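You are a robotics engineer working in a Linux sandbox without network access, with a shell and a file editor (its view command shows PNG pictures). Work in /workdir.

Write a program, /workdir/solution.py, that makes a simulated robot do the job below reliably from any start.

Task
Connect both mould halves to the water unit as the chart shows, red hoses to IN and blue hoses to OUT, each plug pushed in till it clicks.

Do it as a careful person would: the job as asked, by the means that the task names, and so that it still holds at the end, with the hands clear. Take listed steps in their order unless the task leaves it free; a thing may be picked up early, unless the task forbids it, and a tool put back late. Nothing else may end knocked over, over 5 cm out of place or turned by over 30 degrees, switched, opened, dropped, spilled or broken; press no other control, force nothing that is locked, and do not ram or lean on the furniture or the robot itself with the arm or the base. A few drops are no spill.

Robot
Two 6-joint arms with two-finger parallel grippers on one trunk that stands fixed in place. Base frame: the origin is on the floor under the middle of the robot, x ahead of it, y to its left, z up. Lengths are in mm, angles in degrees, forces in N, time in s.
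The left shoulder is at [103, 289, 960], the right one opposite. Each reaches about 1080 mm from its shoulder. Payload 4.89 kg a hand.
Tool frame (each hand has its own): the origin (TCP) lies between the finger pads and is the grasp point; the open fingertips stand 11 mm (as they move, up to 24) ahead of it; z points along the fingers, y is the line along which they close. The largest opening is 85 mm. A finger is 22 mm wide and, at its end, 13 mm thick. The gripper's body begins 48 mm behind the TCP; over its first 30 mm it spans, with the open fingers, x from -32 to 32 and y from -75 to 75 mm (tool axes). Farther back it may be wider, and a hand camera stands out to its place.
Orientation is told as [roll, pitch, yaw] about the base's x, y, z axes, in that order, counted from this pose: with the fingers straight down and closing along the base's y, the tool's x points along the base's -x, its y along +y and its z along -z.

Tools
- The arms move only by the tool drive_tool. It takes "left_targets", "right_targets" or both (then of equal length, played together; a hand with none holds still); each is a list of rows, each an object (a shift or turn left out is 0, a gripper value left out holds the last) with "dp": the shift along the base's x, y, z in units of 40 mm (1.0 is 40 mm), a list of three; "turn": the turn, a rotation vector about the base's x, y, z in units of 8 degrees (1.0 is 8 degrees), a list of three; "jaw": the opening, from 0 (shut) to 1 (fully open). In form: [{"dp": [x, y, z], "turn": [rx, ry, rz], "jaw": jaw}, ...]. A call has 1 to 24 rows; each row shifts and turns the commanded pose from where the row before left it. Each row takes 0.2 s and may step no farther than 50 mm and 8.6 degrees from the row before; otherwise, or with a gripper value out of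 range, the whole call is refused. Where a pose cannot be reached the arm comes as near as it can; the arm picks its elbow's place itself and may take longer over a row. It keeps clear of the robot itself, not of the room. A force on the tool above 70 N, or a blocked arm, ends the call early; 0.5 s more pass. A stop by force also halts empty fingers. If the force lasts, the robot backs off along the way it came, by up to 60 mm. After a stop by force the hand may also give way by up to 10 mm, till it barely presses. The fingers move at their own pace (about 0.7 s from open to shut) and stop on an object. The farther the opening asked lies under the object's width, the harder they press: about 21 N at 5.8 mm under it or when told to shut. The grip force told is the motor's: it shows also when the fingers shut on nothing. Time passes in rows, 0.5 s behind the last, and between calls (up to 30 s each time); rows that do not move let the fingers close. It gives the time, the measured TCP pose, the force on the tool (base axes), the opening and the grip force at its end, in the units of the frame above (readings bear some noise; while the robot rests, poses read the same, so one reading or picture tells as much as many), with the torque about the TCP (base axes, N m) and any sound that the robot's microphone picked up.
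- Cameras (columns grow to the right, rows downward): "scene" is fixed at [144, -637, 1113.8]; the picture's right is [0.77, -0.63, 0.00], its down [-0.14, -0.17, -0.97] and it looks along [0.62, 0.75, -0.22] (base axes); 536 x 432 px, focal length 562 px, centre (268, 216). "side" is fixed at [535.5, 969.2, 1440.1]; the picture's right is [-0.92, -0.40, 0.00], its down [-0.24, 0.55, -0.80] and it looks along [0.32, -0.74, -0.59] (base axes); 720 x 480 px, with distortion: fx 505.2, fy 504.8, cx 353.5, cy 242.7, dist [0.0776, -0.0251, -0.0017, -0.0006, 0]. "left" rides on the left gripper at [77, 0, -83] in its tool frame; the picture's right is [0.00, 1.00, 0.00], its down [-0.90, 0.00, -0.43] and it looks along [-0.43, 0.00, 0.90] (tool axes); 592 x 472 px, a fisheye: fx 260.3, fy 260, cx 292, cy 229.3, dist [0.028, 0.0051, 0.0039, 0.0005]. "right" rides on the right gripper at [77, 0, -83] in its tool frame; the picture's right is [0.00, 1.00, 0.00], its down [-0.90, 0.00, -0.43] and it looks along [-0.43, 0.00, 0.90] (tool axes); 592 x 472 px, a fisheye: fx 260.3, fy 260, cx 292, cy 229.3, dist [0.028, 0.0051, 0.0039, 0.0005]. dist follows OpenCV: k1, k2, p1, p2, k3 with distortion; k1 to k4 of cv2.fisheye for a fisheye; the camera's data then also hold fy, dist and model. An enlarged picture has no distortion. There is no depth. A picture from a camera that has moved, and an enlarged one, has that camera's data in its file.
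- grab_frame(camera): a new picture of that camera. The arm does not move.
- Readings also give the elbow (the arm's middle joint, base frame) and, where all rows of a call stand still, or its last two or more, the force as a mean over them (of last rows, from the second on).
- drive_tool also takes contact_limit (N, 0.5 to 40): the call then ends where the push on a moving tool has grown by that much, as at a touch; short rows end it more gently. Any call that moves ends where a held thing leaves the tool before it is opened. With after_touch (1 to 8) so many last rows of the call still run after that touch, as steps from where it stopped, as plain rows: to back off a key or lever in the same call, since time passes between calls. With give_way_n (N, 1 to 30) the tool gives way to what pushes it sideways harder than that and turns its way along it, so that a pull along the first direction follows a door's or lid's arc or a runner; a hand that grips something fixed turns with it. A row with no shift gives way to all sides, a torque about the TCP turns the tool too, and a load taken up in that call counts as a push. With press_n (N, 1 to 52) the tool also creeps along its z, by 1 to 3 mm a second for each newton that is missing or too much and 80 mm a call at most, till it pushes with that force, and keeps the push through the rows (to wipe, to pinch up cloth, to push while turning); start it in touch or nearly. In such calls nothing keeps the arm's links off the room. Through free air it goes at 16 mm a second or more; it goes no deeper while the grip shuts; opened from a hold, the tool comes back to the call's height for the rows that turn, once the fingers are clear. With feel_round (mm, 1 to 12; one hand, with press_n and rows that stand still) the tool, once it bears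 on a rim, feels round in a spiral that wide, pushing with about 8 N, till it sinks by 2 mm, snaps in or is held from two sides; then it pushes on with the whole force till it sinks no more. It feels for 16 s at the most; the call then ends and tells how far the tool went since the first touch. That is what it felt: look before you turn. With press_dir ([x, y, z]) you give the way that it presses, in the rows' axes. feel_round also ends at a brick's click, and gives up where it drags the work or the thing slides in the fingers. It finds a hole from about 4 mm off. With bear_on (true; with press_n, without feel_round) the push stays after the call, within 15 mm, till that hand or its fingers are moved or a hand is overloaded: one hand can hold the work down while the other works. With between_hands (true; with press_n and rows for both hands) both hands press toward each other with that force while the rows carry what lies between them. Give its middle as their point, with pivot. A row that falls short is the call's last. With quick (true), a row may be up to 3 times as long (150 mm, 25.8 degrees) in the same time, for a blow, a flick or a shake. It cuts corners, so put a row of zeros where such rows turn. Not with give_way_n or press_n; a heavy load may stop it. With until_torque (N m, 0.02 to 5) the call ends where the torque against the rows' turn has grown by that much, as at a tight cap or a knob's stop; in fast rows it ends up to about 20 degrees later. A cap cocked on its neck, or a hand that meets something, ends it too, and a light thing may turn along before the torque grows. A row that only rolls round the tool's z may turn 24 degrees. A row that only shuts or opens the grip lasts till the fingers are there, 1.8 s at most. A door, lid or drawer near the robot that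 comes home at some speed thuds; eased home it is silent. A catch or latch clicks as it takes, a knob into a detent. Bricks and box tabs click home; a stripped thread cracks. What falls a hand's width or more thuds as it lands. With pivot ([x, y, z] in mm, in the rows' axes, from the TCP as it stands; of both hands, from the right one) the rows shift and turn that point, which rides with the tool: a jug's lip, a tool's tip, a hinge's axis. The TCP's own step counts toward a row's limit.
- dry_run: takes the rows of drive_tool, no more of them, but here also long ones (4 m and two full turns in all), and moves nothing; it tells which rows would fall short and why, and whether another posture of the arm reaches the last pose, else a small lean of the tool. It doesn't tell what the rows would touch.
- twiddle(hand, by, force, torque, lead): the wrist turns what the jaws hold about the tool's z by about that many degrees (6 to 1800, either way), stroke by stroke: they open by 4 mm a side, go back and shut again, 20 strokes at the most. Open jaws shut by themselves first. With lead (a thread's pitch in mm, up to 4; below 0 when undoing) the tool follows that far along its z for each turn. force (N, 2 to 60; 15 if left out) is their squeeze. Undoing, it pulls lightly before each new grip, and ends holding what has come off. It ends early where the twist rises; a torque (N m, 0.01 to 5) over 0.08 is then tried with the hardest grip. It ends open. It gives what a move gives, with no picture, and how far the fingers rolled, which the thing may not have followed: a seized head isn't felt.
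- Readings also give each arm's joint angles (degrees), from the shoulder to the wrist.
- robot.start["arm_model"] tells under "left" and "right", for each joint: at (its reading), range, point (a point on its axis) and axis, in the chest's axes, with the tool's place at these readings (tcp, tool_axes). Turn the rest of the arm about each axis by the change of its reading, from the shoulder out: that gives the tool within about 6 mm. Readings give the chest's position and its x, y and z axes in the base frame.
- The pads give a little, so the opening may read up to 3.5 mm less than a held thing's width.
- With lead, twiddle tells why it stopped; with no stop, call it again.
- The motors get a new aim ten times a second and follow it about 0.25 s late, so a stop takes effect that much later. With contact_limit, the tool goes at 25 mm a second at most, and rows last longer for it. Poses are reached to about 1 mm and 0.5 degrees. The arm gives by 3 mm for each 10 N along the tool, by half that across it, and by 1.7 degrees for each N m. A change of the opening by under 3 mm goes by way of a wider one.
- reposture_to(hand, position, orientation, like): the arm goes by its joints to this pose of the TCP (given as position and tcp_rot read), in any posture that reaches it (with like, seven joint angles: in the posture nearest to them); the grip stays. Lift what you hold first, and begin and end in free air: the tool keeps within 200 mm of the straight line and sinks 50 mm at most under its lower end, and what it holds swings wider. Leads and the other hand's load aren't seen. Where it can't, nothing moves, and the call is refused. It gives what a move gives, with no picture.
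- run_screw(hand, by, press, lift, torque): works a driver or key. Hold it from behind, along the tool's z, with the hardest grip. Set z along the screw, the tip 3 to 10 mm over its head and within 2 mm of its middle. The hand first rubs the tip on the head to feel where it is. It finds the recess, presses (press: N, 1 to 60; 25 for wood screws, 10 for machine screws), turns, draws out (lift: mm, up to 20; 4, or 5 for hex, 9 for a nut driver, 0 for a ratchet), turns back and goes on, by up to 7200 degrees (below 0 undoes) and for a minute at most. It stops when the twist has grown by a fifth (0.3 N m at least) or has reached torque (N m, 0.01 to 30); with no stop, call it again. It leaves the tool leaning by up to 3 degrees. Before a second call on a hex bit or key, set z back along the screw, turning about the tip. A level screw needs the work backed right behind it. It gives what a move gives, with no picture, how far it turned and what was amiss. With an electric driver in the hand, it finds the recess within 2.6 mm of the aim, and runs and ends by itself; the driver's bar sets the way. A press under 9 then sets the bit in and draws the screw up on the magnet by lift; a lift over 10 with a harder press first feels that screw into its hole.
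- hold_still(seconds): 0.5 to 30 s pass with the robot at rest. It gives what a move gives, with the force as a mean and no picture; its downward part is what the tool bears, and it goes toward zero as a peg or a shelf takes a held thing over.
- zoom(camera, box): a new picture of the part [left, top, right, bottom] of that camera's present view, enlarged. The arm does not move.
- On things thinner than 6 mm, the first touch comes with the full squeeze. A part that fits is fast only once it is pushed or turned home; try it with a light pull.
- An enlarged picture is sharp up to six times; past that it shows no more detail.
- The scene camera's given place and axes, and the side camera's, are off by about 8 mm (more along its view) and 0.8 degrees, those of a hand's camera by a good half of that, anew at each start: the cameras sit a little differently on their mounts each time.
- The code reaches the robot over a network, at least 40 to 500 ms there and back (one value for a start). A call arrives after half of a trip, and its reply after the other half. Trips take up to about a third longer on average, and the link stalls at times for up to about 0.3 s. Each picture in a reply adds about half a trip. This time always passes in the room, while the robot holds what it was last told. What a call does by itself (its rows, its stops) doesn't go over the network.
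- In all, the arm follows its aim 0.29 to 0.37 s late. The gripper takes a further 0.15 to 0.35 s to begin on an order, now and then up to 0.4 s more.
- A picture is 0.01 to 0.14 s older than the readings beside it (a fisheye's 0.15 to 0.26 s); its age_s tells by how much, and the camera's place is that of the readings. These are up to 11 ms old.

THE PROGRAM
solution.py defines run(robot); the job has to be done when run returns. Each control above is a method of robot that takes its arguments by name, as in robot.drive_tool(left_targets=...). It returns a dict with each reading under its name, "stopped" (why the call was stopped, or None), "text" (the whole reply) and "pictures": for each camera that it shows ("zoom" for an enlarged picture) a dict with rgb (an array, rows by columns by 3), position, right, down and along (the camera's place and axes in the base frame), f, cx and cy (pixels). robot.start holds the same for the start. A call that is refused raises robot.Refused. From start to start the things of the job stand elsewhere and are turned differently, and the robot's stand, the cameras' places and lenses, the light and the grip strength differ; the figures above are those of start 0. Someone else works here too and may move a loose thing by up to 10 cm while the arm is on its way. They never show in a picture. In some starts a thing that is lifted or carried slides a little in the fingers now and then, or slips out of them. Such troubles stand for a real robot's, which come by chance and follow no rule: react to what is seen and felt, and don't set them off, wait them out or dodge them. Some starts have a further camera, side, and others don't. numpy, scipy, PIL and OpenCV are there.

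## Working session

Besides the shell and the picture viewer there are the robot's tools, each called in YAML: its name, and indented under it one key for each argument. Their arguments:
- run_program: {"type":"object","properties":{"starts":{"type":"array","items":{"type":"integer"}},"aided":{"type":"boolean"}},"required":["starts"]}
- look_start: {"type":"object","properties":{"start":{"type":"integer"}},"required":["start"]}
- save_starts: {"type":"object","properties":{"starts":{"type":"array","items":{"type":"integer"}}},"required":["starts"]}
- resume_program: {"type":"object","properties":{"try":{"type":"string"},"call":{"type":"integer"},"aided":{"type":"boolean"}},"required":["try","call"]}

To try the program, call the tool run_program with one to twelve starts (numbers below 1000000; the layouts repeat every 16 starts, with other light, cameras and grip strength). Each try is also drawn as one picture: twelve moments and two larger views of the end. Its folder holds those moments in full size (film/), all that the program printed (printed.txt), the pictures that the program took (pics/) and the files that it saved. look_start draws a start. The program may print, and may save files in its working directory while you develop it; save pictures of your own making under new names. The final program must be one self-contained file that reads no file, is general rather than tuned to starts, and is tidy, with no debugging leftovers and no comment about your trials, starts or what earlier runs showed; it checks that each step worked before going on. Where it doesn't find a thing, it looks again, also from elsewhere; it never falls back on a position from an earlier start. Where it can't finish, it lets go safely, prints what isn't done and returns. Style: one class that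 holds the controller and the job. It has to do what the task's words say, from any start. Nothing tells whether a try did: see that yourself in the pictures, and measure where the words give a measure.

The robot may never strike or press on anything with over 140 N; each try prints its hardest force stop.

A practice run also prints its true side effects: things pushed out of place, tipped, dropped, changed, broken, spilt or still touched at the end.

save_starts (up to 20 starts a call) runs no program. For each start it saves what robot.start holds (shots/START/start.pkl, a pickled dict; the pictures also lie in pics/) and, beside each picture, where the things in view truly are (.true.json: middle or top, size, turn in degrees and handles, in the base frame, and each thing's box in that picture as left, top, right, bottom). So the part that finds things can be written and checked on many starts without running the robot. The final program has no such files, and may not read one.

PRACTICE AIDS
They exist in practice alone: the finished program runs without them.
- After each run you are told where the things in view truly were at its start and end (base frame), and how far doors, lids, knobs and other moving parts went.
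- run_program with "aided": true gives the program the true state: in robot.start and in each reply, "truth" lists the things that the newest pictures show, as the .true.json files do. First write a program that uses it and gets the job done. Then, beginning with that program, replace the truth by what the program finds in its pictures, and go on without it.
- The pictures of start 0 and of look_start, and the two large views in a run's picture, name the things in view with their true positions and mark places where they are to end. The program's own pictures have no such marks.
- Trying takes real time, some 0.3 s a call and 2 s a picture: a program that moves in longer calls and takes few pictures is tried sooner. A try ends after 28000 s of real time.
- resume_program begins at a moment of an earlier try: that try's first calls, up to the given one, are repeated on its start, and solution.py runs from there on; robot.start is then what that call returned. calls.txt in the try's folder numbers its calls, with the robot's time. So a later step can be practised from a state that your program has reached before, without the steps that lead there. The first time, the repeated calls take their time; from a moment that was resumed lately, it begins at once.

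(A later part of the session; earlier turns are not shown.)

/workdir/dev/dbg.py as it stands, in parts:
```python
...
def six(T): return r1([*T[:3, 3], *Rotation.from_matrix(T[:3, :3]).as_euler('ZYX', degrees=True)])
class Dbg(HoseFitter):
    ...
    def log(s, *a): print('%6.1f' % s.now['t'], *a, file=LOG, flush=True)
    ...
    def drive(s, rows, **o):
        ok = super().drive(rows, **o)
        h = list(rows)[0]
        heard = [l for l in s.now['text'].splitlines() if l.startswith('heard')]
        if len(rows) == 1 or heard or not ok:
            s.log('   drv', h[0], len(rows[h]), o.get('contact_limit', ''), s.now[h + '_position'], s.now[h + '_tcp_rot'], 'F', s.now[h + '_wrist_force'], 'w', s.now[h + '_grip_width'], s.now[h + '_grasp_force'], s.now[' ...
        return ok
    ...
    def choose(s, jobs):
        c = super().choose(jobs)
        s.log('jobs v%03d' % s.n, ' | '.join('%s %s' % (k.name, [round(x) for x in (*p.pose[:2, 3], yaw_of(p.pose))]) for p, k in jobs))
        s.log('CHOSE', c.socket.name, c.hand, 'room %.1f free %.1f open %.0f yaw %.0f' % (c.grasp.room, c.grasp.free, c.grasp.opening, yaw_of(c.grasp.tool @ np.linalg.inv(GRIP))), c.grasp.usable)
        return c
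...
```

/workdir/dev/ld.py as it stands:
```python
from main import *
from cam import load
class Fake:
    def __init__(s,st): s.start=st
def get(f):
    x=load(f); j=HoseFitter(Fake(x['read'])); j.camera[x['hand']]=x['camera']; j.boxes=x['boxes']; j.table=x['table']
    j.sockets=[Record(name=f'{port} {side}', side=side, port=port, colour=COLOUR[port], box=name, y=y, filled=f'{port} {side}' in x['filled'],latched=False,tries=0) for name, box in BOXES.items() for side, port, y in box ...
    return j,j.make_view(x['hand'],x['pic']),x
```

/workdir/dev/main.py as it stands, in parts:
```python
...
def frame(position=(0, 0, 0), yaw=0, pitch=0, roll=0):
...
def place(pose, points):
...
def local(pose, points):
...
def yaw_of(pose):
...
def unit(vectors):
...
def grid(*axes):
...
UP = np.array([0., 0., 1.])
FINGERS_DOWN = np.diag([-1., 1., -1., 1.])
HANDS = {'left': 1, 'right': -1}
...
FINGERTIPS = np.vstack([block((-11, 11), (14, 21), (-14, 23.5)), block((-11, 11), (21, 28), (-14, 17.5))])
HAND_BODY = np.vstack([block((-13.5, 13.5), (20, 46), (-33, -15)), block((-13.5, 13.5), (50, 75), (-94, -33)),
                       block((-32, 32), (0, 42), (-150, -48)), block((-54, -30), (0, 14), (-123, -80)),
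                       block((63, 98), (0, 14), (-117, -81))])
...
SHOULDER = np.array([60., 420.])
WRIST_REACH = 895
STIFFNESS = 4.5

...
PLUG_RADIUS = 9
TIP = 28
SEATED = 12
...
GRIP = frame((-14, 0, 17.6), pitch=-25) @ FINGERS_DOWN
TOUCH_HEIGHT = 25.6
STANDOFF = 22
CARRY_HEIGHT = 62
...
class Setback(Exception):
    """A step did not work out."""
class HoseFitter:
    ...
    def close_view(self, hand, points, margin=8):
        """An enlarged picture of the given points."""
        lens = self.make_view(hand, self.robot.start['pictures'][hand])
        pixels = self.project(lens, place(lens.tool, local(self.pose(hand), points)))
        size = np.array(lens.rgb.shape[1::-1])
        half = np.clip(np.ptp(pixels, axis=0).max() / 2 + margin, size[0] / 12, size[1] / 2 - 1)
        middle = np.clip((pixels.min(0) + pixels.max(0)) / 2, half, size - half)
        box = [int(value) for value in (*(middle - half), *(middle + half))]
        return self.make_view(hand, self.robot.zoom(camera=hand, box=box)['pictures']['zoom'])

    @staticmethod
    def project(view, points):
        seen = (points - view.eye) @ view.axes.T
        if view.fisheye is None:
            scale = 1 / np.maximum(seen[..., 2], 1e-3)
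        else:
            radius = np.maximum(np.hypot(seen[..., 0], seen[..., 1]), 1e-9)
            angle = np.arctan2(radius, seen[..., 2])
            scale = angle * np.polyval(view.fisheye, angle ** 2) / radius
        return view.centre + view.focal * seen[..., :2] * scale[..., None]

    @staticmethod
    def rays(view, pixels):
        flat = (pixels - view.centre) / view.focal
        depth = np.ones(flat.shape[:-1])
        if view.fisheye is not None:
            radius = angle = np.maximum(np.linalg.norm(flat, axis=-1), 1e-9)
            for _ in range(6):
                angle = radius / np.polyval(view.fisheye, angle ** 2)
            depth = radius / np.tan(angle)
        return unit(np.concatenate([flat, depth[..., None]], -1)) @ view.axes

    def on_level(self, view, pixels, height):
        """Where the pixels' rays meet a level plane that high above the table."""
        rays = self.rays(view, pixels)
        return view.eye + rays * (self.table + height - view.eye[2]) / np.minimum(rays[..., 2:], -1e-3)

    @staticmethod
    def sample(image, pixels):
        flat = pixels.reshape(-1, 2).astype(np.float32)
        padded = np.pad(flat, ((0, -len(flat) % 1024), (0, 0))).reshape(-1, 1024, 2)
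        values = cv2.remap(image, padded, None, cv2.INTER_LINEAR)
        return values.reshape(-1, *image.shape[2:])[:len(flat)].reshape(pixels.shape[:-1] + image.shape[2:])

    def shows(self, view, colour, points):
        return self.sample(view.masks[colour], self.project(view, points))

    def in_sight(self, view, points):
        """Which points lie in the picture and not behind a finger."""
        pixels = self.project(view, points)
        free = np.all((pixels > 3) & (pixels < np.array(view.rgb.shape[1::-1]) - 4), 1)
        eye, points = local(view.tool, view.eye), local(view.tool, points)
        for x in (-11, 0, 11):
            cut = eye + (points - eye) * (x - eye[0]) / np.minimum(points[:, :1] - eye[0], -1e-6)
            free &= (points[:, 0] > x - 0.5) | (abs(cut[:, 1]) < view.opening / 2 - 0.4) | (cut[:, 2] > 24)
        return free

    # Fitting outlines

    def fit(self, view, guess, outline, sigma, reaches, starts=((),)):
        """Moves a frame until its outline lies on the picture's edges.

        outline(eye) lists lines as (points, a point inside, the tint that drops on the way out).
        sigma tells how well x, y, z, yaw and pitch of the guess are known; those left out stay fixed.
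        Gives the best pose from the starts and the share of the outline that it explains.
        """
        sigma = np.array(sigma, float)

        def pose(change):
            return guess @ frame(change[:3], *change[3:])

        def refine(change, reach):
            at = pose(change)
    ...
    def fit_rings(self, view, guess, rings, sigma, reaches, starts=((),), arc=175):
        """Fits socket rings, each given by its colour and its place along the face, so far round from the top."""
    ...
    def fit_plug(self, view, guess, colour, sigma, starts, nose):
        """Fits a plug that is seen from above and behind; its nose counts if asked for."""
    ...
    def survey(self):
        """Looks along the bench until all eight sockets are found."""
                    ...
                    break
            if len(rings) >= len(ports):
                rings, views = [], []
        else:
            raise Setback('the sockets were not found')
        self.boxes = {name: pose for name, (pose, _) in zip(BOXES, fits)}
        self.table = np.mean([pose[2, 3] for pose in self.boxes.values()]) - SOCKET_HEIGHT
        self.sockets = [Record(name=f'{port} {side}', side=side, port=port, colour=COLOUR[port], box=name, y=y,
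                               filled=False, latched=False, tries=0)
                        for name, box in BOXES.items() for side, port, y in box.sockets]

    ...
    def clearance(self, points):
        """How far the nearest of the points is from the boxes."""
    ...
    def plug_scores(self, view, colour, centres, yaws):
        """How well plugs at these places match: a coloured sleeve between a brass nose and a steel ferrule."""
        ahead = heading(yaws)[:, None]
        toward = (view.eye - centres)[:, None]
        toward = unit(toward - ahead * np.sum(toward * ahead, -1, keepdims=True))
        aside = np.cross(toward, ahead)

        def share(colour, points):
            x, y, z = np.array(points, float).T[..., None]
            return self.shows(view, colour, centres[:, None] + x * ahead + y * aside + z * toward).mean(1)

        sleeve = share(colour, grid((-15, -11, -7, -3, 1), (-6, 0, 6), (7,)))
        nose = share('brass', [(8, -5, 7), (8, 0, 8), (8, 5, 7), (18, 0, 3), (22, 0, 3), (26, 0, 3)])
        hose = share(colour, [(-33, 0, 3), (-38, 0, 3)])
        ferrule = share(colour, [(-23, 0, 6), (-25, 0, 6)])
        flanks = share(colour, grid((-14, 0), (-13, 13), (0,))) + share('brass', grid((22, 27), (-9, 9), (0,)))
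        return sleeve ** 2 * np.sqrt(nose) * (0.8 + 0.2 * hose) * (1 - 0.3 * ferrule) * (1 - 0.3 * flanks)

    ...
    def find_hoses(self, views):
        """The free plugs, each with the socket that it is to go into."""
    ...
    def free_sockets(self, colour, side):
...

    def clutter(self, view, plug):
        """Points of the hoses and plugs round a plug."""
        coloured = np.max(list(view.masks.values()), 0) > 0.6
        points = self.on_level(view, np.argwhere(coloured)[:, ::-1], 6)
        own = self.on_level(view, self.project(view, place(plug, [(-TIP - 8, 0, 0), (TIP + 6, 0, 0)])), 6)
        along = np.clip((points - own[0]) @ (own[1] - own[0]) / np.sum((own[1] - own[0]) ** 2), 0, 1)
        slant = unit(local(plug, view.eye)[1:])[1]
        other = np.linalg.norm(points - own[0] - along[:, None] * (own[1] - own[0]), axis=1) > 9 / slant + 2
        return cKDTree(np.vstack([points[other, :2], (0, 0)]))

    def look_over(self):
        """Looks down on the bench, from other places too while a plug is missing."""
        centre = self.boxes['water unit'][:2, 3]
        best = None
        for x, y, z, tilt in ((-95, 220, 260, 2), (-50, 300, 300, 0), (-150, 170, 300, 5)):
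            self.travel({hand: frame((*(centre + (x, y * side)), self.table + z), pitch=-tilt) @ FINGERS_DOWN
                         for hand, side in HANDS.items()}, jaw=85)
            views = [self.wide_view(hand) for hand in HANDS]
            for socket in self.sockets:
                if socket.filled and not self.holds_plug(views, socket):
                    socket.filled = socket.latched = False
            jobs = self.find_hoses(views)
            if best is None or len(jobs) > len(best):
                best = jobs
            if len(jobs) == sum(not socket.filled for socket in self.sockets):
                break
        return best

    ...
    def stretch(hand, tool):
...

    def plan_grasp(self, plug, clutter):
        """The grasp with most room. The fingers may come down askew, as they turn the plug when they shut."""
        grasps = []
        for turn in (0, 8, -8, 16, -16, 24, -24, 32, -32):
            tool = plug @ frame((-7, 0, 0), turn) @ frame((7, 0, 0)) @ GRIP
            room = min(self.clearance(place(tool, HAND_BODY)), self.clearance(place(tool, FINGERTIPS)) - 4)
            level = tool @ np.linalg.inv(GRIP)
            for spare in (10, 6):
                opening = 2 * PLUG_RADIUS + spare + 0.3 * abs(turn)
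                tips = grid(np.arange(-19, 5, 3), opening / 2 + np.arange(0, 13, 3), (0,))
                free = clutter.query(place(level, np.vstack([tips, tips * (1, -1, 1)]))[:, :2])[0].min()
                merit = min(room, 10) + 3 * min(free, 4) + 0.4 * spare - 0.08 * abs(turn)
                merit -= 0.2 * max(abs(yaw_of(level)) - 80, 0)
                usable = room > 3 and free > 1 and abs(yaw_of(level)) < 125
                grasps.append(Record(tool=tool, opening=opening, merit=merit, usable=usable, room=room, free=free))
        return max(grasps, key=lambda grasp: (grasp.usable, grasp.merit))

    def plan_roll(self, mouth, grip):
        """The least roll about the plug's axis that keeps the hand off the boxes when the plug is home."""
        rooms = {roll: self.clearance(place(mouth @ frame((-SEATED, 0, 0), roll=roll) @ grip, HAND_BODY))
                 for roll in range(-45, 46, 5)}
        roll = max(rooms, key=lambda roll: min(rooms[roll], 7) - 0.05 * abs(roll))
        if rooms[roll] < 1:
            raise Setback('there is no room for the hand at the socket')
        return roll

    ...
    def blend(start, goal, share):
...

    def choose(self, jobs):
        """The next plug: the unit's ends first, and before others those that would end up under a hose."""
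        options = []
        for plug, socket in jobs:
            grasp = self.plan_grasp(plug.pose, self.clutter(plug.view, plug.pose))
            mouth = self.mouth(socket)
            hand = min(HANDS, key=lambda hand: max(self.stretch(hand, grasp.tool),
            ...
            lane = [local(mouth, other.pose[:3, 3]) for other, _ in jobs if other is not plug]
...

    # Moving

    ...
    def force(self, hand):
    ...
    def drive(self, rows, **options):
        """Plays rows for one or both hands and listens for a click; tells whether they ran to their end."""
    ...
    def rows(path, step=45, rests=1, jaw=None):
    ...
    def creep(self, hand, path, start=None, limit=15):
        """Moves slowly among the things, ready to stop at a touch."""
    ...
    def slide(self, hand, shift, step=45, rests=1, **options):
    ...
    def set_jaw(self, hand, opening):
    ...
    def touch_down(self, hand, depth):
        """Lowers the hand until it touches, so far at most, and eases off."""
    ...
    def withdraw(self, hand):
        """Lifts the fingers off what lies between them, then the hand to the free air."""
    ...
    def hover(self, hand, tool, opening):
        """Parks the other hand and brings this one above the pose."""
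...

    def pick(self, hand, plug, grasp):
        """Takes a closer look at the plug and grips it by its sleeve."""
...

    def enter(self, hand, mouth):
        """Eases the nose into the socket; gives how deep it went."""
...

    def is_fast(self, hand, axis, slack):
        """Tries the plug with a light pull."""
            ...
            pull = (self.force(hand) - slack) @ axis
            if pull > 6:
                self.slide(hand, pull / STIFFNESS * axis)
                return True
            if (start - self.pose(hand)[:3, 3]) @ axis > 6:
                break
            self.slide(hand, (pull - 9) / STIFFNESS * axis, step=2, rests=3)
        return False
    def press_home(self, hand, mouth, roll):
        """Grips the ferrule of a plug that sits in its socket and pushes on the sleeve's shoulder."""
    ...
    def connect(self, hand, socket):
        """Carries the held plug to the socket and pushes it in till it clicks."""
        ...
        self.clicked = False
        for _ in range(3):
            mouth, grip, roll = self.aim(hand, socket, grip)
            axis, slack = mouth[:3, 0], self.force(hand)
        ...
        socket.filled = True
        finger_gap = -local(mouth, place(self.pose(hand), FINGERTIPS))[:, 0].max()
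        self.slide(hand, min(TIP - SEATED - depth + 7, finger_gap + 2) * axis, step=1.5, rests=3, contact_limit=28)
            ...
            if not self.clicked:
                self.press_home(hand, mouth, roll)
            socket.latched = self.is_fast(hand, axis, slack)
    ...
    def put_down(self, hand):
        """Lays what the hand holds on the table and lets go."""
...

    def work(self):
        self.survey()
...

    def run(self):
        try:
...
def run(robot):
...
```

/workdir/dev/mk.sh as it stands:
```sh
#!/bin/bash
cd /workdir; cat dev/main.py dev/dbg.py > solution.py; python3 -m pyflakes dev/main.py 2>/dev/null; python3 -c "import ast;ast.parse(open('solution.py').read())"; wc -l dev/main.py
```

View /workdir/pics/t.png

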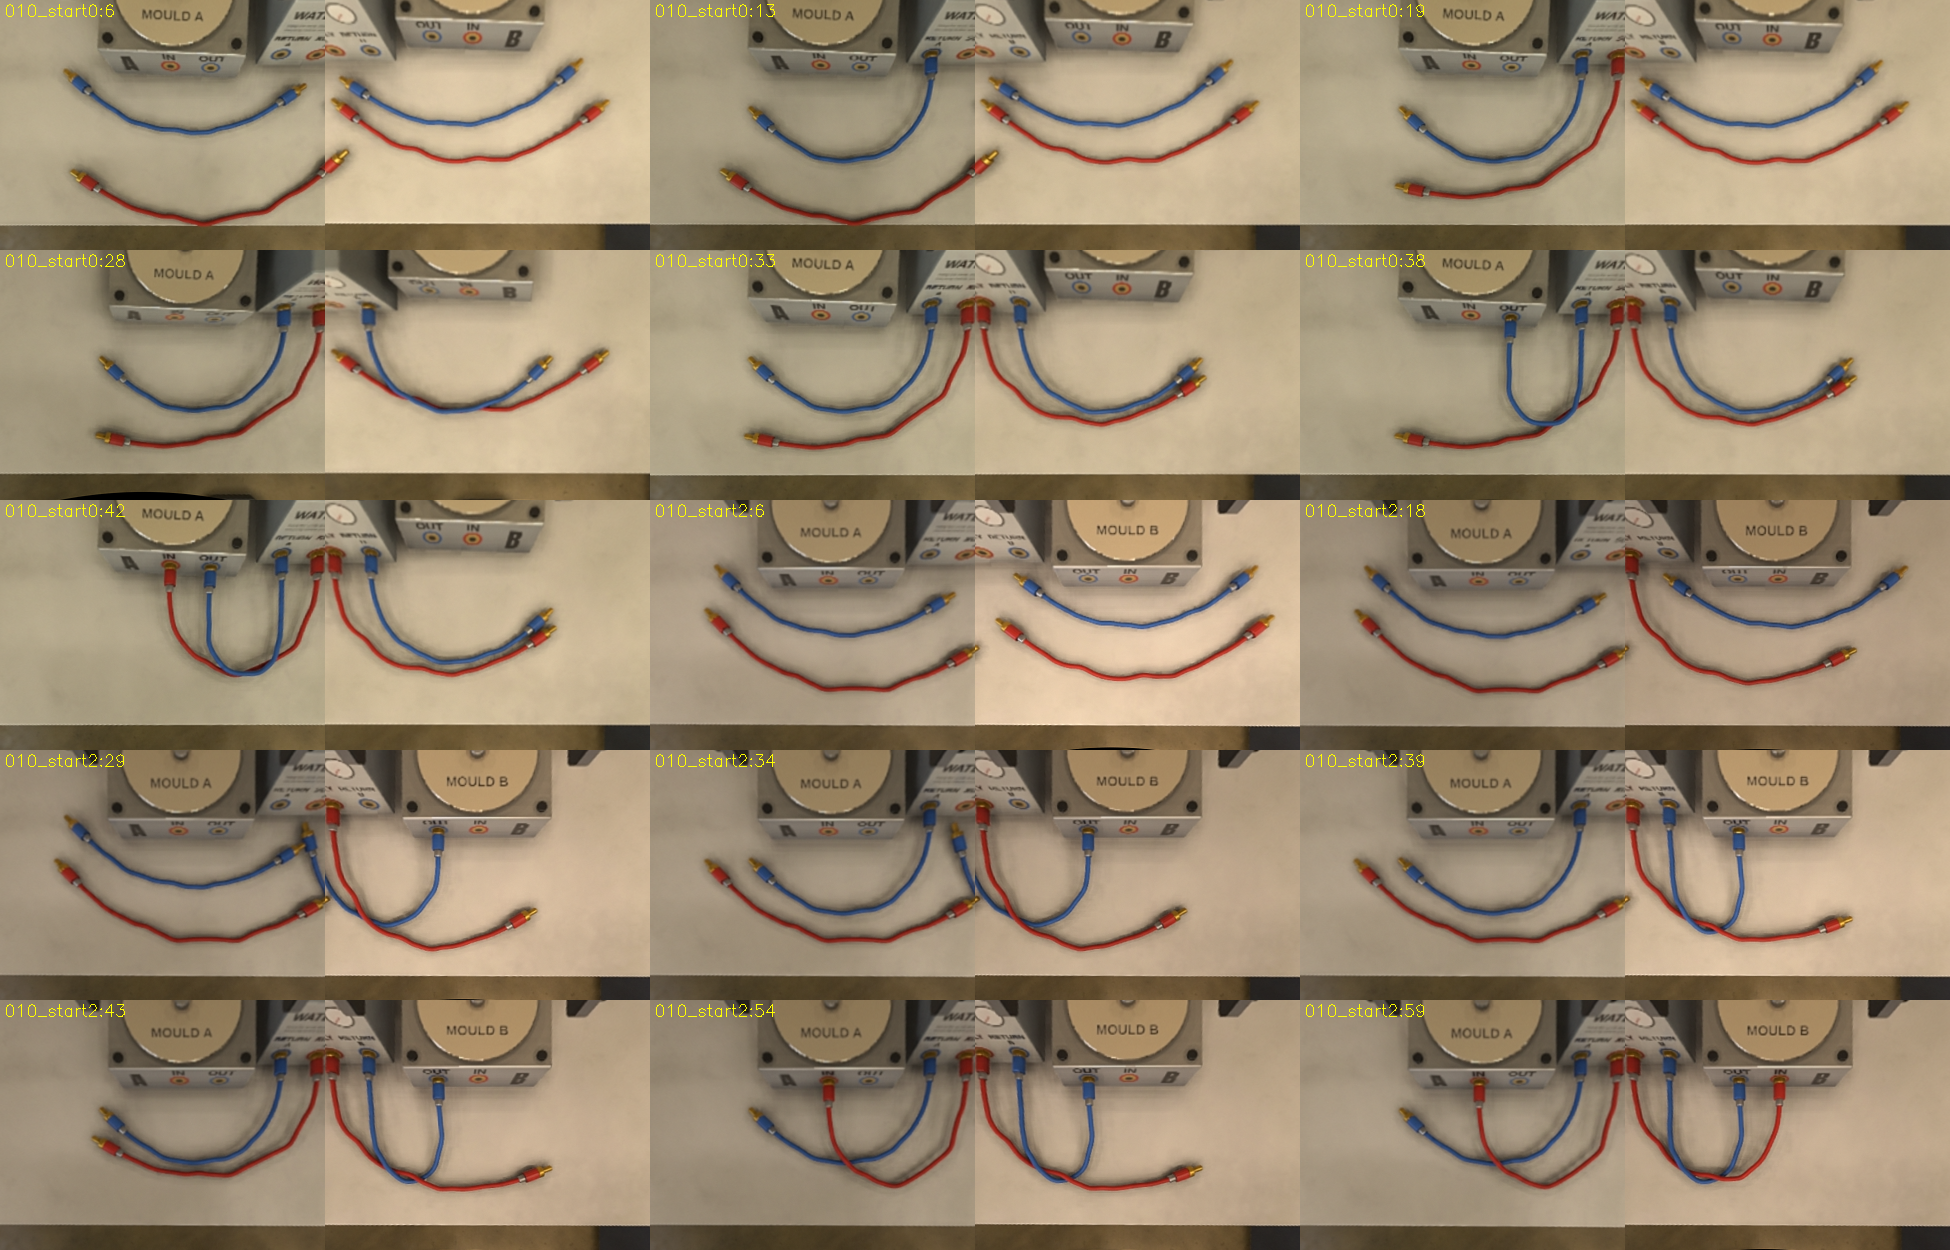

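```bash
cd /workdir/dev && python3 - <<'E'
s=open('main.py').read()
def rep(a,b,c=1):
    global s
    assert s.count(a)>=1,a
    s=s.replace(a,b)
def between(a,b,new):
    global s
    i=s.index(a); k=s.index(b,i); s=s[:i]+new+s[k:]
rep("STIFFNESS = 4.5","STIFFNESS = 3")
rep("WRIST_REACH = 895\n","")
rep("grid((-15, -11, -7, -3, 1), (-6, 0, 6), (7,))","grid((-17, -13, -8, -3, 1), (-6, 0, 6), (7,))")
rep("filled=False, latched=False, tries=0)","filled=False, latched=False, tries=0, balks=0)")
between("    def clutter(self","    def look_over",'''    def clutter(self, view, pose, line, radius):
        """A search tree of the points of all hoses and plugs but those that lie along the line."""
        coloured = np.max(list(view.masks.values()), 0) > 0.6
        points = self.on_level(view, np.argwhere(coloured)[:, ::-1], 6)[:, :2]
        own = cKDTree(self.on_level(view, self.project(view, line), 6)[:, :2])
        slant = unit(local(pose, view.eye)[1:])[1]
        return cKDTree(np.vstack([points[own.query(points)[0] > radius / slant + 2], (0, 0)]))

    def round_plug(self, view, pose):
        return self.clutter(view, pose, place(pose, grid(np.arange(-TIP - 8, TIP + 6), (0,), (0,))), PLUG_RADIUS)

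''')
between("    def plan_grasp(self","    def plan_roll",'''    @staticmethod
    def finger_room(clutter, pose, along, opening):
        """How far the places where the fingers come down are from the clutter."""
        tips = grid(along, opening / 2 + np.arange(0, 13, 3), (0,))
        return clutter.query(place(pose, np.vstack([tips, tips * (1, -1, 1)]))[:, :2])[0].min()

    def hand_room(self, tool):
        return min(self.clearance(place(tool, HAND_BODY)), self.clearance(place(tool, FINGERTIPS)) - 4)

    def plan_grasp(self, plug, view, margin):
        """The grasp with most room. The fingers may come down askew, as they turn the plug when they shut."""
        clutter, grasps = self.round_plug(view, plug), []
        for turn in (0, 9, -9, 18, -18, 27, -27, 35, -35):
            askew = plug @ frame((-7, 0, 0), turn) @ frame((7, 0, 0))
            room = self.hand_room(askew @ GRIP)
            for spare in (10, 5):
                opening = 2 * PLUG_RADIUS + spare + 0.3 * abs(turn)
                free = self.finger_room(clutter, askew, np.arange(-19, 5, 3), opening)
                merit = min(room, 10) + 3 * min(free, 4) + 0.4 * spare - 0.08 * abs(turn)
                merit -= 0.2 * max(abs(yaw_of(askew)) - 80, 0)
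                usable = room > 3 * margin and free > 0.5 + margin and abs(yaw_of(askew)) < 125 - 5 * margin
                grasps.append(Record(tool=askew @ GRIP, opening=opening, merit=merit, usable=usable, room=room, free=free))
        return max(grasps, key=lambda grasp: (grasp.usable, grasp.merit))

    def plan_shift(self, plug):
        """Where to grip the hose of a hemmed-in plug, and where to lay it so that the plug comes free."""
        path = plug.path
        body = place(plug.pose, grid(np.arange(-TIP, TIP + 1, 7), (0,), (0,)))
        line = np.vstack([body, path, (path[1:] + path[:-1]) / 2])
        clutter, holds = self.clutter(plug.view, plug.pose, line, 8), []
        for i in range(3, 22):
            along = path[i - 2] - path[i + 2]
            for flip in (0, 180):
                hold = frame(path[i], np.degrees(np.arctan2(along[1], along[0])) + flip)
                free = self.finger_room(clutter, hold, np.arange(-11, 12, 3), HOSE_OPENING)
                merit = 2 * min(free, 5) + min(self.hand_room(hold @ HOSE_GRIP), 10) - 0.4 * i
                holds.append((merit - 0.3 * max(abs(yaw_of(hold)) - 80, 0), i, hold))
        _, index, hold = max(holds, key=lambda option: option[0])
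        front = min(face[0, 3] for face in self.boxes.values())
        moves = []
        for x, y, turn in grid(np.arange(-90, 121, 15), np.arange(-90, 91, 15), (-40, -20, 0, 20, 40)):
            goal = frame(hold[:3, 3] + (x, y, 0), yaw_of(hold) + turn)
            points = place(goal, local(hold, body))
            yaw = yaw_of(frame(yaw=yaw_of(plug.pose) + turn))
            slack = 8 * (len(path) - 1 - index) - np.linalg.norm(goal[:3, 3] - path[-1])
            merit = min(clutter.query(points[:, :2])[0].min(), 50) + 0.6 * min(self.clearance(points), 70)
            merit -= 0.08 * (np.hypot(x, y) + abs(turn)) + 0.6 * max(abs(yaw) - 70, 0)
            merit -= max(front - 160 - min(points[:, 0].min(), goal[0, 3]), 0) + max(30 - slack, 0)
            moves.append((merit, goal))
        for _, goal in sorted(moves, key=lambda option: -option[0]):
            if all(self.hand_room(self.blend(hold, goal, share) @ HOSE_GRIP) > 2 for share in np.linspace(0, 1, 8)):
                return hold, goal
        raise Setback('there is no room to shift the hose')

''')
between("    def choose(self","    # Moving",'''    def nearer_hand(self, *tools):
        return min(HANDS, key=lambda hand: max(self.stretch(hand, tool) for tool in tools))

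    def choose(self, jobs):
        """The next plug: blue before red, the unit's end first, and early where a hose would come to cover it."""
        options = []
        for plug, socket in jobs:
            grasp = self.plan_grasp(plug.pose, plug.view, margin=1)
            grasp.usable &= socket.balks < 2
            mouth = self.mouth(socket)
            cost = (socket.colour == 'red') + 0.5 * socket.tries + 4 * (not grasp.usable)
            if socket.box != 'water unit' and len(self.free_sockets(socket.colour, socket.side)) == 2:
                cost += 3.5
            lane = [local(mouth, other.pose[:3, 3]) for other, _ in jobs if other is not plug]
            cost += 1.5 * any(x > -200 and abs(y) < 35 for x, y, _ in lane)
            options.append((cost, plug, socket, grasp))
        return min(options, key=lambda option: option[0])[1:]

''')
rep("TOUCH_HEIGHT = 25.6\n","HOSE_GRIP = frame((0, 0, 19.5)) @ FINGERS_DOWN\nHOSE_OPENING = 17\nTOUCH_HEIGHT = 25.6\n")
between("    def pick(self","    def is_fast",'''    def take(self, hand, tool, start):
        """Comes down on the table from the look above the pose and shuts the fingers; gives their opening."""
        self.creep(hand, [frame(35 * UP) @ tool, frame(6 * UP) @ tool], start, limit=8)
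        self.touch_down(hand, 10)
        if self.pose(hand)[2, 3] > tool[2, 3] + 5:
            raise Setback('a finger came down on something')
        return self.set_jaw(hand, 0)

    def shift(self, hand, plug, hold, goal):
        """Frees a plug by laying its hose elsewhere."""
        self.hover(hand, hold @ HOSE_GRIP, HOSE_OPENING)
        view = self.close_view(hand, place(hold, grid((-30, 30), (-30, 30), (0,))))
        places = [hold @ frame((0, y, 0), turn) for y, turn in grid(np.arange(-9, 9.1, 0.5), np.arange(-20, 21, 4))]
        cores = np.array([place(pose, grid(np.arange(-14, 15, 4), (-3, 0, 3), (0,))) for pose in places])
        shares = self.shows(view, plug.colour, cores).mean(1)
        if shares.max() < 0.7:
            raise Setback('the hose is no longer there')
        if not 3 < self.take(hand, places[shares.argmax()] @ HOSE_GRIP, view.tool) < 11:
            raise Setback('the fingers missed the hose')
        self.creep(hand, [frame(22 * UP) @ self.pose(hand), frame(22 * UP) @ goal @ HOSE_GRIP])
        self.touch_down(hand, 22)
        self.set_jaw(hand, HOSE_OPENING)

    def pick(self, hand, plug, grasp):
        """Takes a closer look at the plug and grips it by its sleeve."""
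        self.hover(hand, grasp.tool, grasp.opening)
        view = self.close_view(hand, place(plug.pose, grid((-45, 40), (-40, 40), (0,))))
        pose, share = self.fit_plug(view, plug.pose, plug.colour, (6, 6, 3, 8, 5),
                                    [(), (6,), (-6,), (0, 6), (0, -6), (-8, 0, 8), (-16, 0, 16)], nose=True)
        if share < 0.55:
            raise Setback('the plug is no longer there')
        if abs(pose[2, 0]) < 0.08:
            pose = frame(pose[:3, 3], yaw_of(pose))
        grasp = self.plan_grasp(pose, view, margin=0)
        if not grasp.usable:
            raise Setback('there is no room for the fingers')
        if abs(grasp.opening - view.opening) > 1.5:
            self.set_jaw(hand, grasp.opening)
        if not 15 < self.take(hand, grasp.tool, view.tool) < 20:
            raise Setback('the fingers missed the sleeve')

    def aim(self, hand, socket, grip):
        """Sees the held plug and the socket's ring in one picture and works out the pose that lines them up."""
        mouth = self.mouth(socket)
        for _ in range(4):
            held = place(self.pose(hand) @ np.linalg.inv(grip), grid((-TIP, TIP), (-10, 10), (-12, 12)))
            view = self.close_view(hand, np.vstack([held, place(mouth, grid((0,), (-16, 16), (-16, 16)))]))
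            plug, share = self.fit_plug(view, view.tool @ np.linalg.inv(grip), socket.colour, (4, 1, 3, 1.5, 5),
                                        [(), (6,), (-6,), (0, 0, 0, 0, 14), (0, 0, 0, 0, -14), (-12,), (12,)], nose=False)
            if share < 0.55:
                raise Setback('the plug does not sit well in the fingers')
            mouth, share = self.fit_rings(view, mouth, [(socket.colour, 0)], (3, 5, 5), (3, 2, 1),
                                          [(), (0, 4), (0, -4), (0, 0, 4), (0, 0, -4)], arc=110)
            if share < 0.55:
                raise Setback('the socket is not where it was seen')
            grip = np.linalg.inv(plug) @ view.tool
            roll = self.plan_roll(mouth, grip)
            goal = mouth @ frame((-TIP - STANDOFF, 0, 0), roll=roll) @ grip
            if np.linalg.norm(place(goal, local(view.tool, held)) - held, axis=1).max() < 4:
                return Record(mouth=mouth, grip=grip, roll=roll, start=view.tool, goal=goal)
            self.creep(hand, [goal], view.tool)
        raise Setback('the plug could not be lined up')

    def enter(self, hand, aim):
        """Eases the nose into the socket; gives how deep it went."""
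        axis = aim.mouth[:3, 0]
        near, inside = (frame((STANDOFF + depth) * axis) @ aim.goal for depth in (-4, 9))
        self.drive({hand: self.rows([aim.start, aim.goal, near], rests=0) + self.rows([near, inside], step=1)},
                   contact_limit=7)
        return (self.pose(hand)[:3, 3] - aim.goal[:3, 3]) @ axis - STANDOFF

''')
rep("""            if pull > 6:
                self.slide(hand, pull / STIFFNESS * axis)
                return True""","""            if pull > 6:
                return True""")
rep("(pull - 9) / STIFFNESS","(pull - 8.5) / STIFFNESS")
between("        for _ in range(3):\n            mouth, grip, roll = self.aim","        finger_gap",'''        for _ in range(6):
            aim = self.aim(hand, socket, grip)
            mouth, grip, axis, slack = aim.mouth, aim.grip, aim.mouth[:3, 0], self.force(hand)
            depth = self.enter(hand, aim)
            if depth > 4.5:
                break
            self.slide(hand, -(depth + STANDOFF) * axis, step=8)
        else:
            raise Setback('the plug did not go in')
        socket.filled = True
''')
rep("self.press_home(hand, mouth, roll)","self.press_home(hand, mouth, aim.roll)")
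between("    def work(self)","    def run(self)",'''    def attempt(self, plug, socket, grasp):
        """One go at a plug: it is connected, or freed first if it is hemmed in."""
        hand = self.nearer_hand(grasp.tool, self.mouth(socket) @ frame((-SEATED, 0, 0)) @ GRIP)
        socket.tries += 1
        try:
            if grasp.usable:
                socket.balks += 1
                self.pick(hand, plug, grasp)
                socket.balks = 0
                self.connect(hand, socket)
            else:
                socket.balks = 0
                hold, goal = self.plan_shift(plug)
                hand = self.nearer_hand(hold @ HOSE_GRIP, goal @ HOSE_GRIP)
                self.shift(hand, plug, hold, goal)
        except Setback as setback:
            print(f'{socket.name}: {setback}')
            self.put_down(hand)
        self.withdraw(hand)

    def work(self):
        self.survey()
        for _ in range(24):
            jobs = self.look_over()
            if not jobs:
                return
            self.attempt(*self.choose(jobs))

''')
open('main.py','w').write(s)
s=open('dbg.py').read()
rep("s.log('CHOSE', c.socket.name, c.hand, 'room %.1f free %.1f open %.0f yaw %.0f' % (c.grasp.room, c.grasp.free, c.grasp.opening, yaw_of(c.grasp.tool @ np.linalg.inv(GRIP))), c.grasp.usable)",
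"g = c[2]; s.log('CHOSE', c[1].name, 'room %.1f free %.1f open %.0f yaw %.0f' % (g.room, g.free, g.opening, yaw_of(g.tool @ np.linalg.inv(GRIP))), g.usable)")
rep("    def enter(s","""    def shift(s, hand, plug, hold, goal):
        s.log(' SHIFT', six(hold)[:4], six(goal)[:4]); print('shift', end='; '); return super().shift(hand, plug, hold, goal)
    def plan_roll(s, *a):
        r = super().plan_roll(*a)
        if r: s.log(' roll', r)
        return r
    def enter(s""")
rep("s.now['stopped'] or ''","(s.now['stopped'] or '')[:90]")
open('dbg.py','w').write(s)
E
./mk.sh; python3 t4.py | tail -1; python3 - <<'E'
from ld import *
def r1(x): return np.round(np.array(x, float), 1).tolist()
import time
for d,n in (('010_start0',42),('010_start2',43)):
    j,v0,_=get(f'../runs/{d}/v%03d.pkl'%(n-1)); _,v1,_=get(f'../runs/{d}/v%03d.pkl'%n)
    for p,s in j.find_hoses([v0,v1]):
        t=time.time(); h,g=j.plan_shift(p); print(s.name,r1(p.pose[:2,3]),yaw_of(p.pose),r1(h[:2,3]),r1(yaw_of(h)),r1(g[:2,3]),r1(yaw_of(g)),time.time()-t)
E
```

```text
882 dev/main.py
[-1.68778165 -0.64161906 -0.21428571] [2.34525982 1.95672869 1.53067649] [9.72143125 4.75076034 4.        ]
IN B [742.4, -203.1] -56.0 [715.0, -158.3] -66.5 [760.0, -83.3] -66.5 0.3370540142059326
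OUT B [766.1, -200.1] -48.00000000000001 [732.1, -160.1] -58.5 [747.1, -115.1] -58.5 0.3550879955291748
IN A [726.5, 435.7] 62.0 [701.5, 389.3] 63.5 [671.5, 389.3] 63.5 0.3657550811767578
IN B [683.2, -245.5] -70.0 [665.3, -195.6] -77.5 [710.3, -195.6] -77.5 0.36118340492248535
OUT A [767.1, 427.1] 46.0 [732.2, 387.7] 56.5 [732.2, 312.7] 76.5 0.3829033374786377
```

```bash
cd /workdir; ls; ls dev runs; cat dev/mk.sh; cat dev/dbg.py
```

```text
dev
pics
runs
shots
solution.py
start0
dev:
base.py
cam.py
dbg.py
ld.py
main.py
mk.sh
mont.py
plan16.py
show.py
t1.pkl
t1.py
t2.py
t3.py
t4.py
t5.py
t6.py
v0.py

runs:
002_start0
003_start0
004_start0
005_start0
006_start0
007_start16
007_start17
007_start18
007_start19
007_start20
007_start21
007_start22
007_start23
008_start24
008_start25
008_start26
008_start27
008_start28
008_start29
008_start30
008_start31
009_start0
009_start1
009_start2
010_start0
010_start2
011_start0
012_start0
#!/bin/bash
cd /workdir; cat dev/main.py dev/dbg.py > solution.py; python3 -m pyflakes dev/main.py 2>/dev/null; python3 -c "import ast;ast.parse(open('solution.py').read())"; wc -l dev/main.py


# ---- development harness ----
import pickle, os, traceback
LOG = open('log.txt', 'a')
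def r1(x): return np.round(np.array(x, float), 1).tolist()
def six(T): return r1([*T[:3, 3], *Rotation.from_matrix(T[:3, :3]).as_euler('ZYX', degrees=True)])
class Dbg(HoseFitter):
    n = 0
    truth = None
    def log(s, *a): print('%6.1f' % s.now['t'], *a, file=LOG, flush=True)
    def __init__(s, robot):
        super().__init__(robot)
        for name in ('zoom', 'grab_frame'):
            pass
    def keep(s, hand, reply, key):
        s.n += 1; s.truth = reply.get('truth')
        pickle.dump({'pic': dict(reply['pictures'][key]), 'hand': hand, 'truth': s.truth, 'camera': s.camera[hand], 'boxes': s.boxes, 'table': s.table,
                     'filled': [k.name for k in s.sockets if k.filled],
                     'read': {k: v for k, v in s.now.items() if k != 'pictures'}}, open('v%03d.pkl' % s.n, 'wb'))
        return reply
    def drive(s, rows, **o):
        ok = super().drive(rows, **o)
        h = list(rows)[0]
        heard = [l for l in s.now['text'].splitlines() if l.startswith('heard')]
        if len(rows) == 1 or heard or not ok:
            s.log('   drv', h[0], len(rows[h]), o.get('contact_limit', ''), s.now[h + '_position'], s.now[h + '_tcp_rot'], 'F', s.now[h + '_wrist_force'], 'w', s.now[h + '_grip_width'], s.now[h + '_grasp_force'], (s.now['stopped'] or '')[:90], *heard)
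        return ok
    def vs_truth(s, pose, colour):
        T = [t for t in s.truth or [] if t['name'] == colour + ' hose plug']
        if not T: return ''
        t = min(T, key=lambda t: np.linalg.norm(t['centre'] - pose[:3, 3]))
        return 'err %s tilt %s' % (six(np.linalg.inv(frame(t['centre'], t['yaw'] + 90)) @ pose)[:5], t['tilt'])
    def fit_plug(s, view, guess, colour, sigma, starts, nose):
        p, q = super().fit_plug(view, guess, colour, sigma, starts, nose)
        s.log(' hover' if nose else ' held', 'v%03d' % s.n, 'q %.2f' % q, 'd', six(np.linalg.inv(guess) @ p)[:5], 'at', six(p)[:5], s.vs_truth(p, colour)); s.lastplug = p
        return p, q
    def fit_rings(s, view, guess, rings, sigma, reaches, starts=((),), arc=175):
        p, q = super().fit_rings(view, guess, rings, sigma, reaches, starts, arc)
        if arc < 170: s.log(' ring', 'q %.2f' % q, 'd', six(np.linalg.inv(guess) @ p)[:3], 'at', six(p)[:4], 'tip', r1(local(p, place(s.lastplug, (TIP, 0, 0)))))
        return p, q
    def survey(s):
        super().survey(); s.log('survey', s.n, {k: six(v)[:4] for k, v in s.boxes.items()}, [r1(c - CAMERA) for c in s.camera.values()])
    def choose(s, jobs):
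        c = super().choose(jobs)
        s.log('jobs v%03d' % s.n, ' | '.join('%s %s' % (k.name, [round(x) for x in (*p.pose[:2, 3], yaw_of(p.pose))]) for p, k in jobs))
        g = c[2]; s.log('CHOSE', c[1].name, 'room %.1f free %.1f open %.0f yaw %.0f' % (g.room, g.free, g.opening, yaw_of(g.tool @ np.linalg.inv(GRIP))), g.usable)
        return c
    def shift(s, hand, plug, hold, goal):
        s.log(' SHIFT', six(hold)[:4], six(goal)[:4]); print('shift', end='; '); return super().shift(hand, plug, hold, goal)
    def plan_roll(s, *a):
        r = super().plan_roll(*a)
        if r: s.log(' roll', r)
        return r
    def enter(s, *a):
        d = super().enter(*a); s.log(' enter depth %.1f' % d)
        if d < 4.5: print('miss', end='; ')
        return d
    def press_home(s, *a):
        s.log(' press_home'); print('shoulder', end='; '); return super().press_home(*a)
    def is_fast(s, *a):
        d = super().is_fast(*a); s.log(' fast', d, 'clicked', s.clicked); return d
    def put_down(s, *a):
        s.log(' SETBACK', sys.exc_info()[1]); return super().put_down(*a)
import sys
class Tap:
    def __init__(s, robot): s.robot = robot
    def __getattr__(s, k): return getattr(s.robot, k)
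    def zoom(s, camera, box): return s.job.keep(camera, s.robot.zoom(camera=camera, box=box), 'zoom')
    def grab_frame(s, camera): return s.job.keep(camera, s.robot.grab_frame(camera=camera), camera)
def run(robot):
    tap = Tap(robot); job = Dbg(tap); tap.job = job
    job.run()
    print('t=%.0f pics=%d tries=%d' % (job.now['t'], job.n, sum(k.tries for k in job.sockets)))
```

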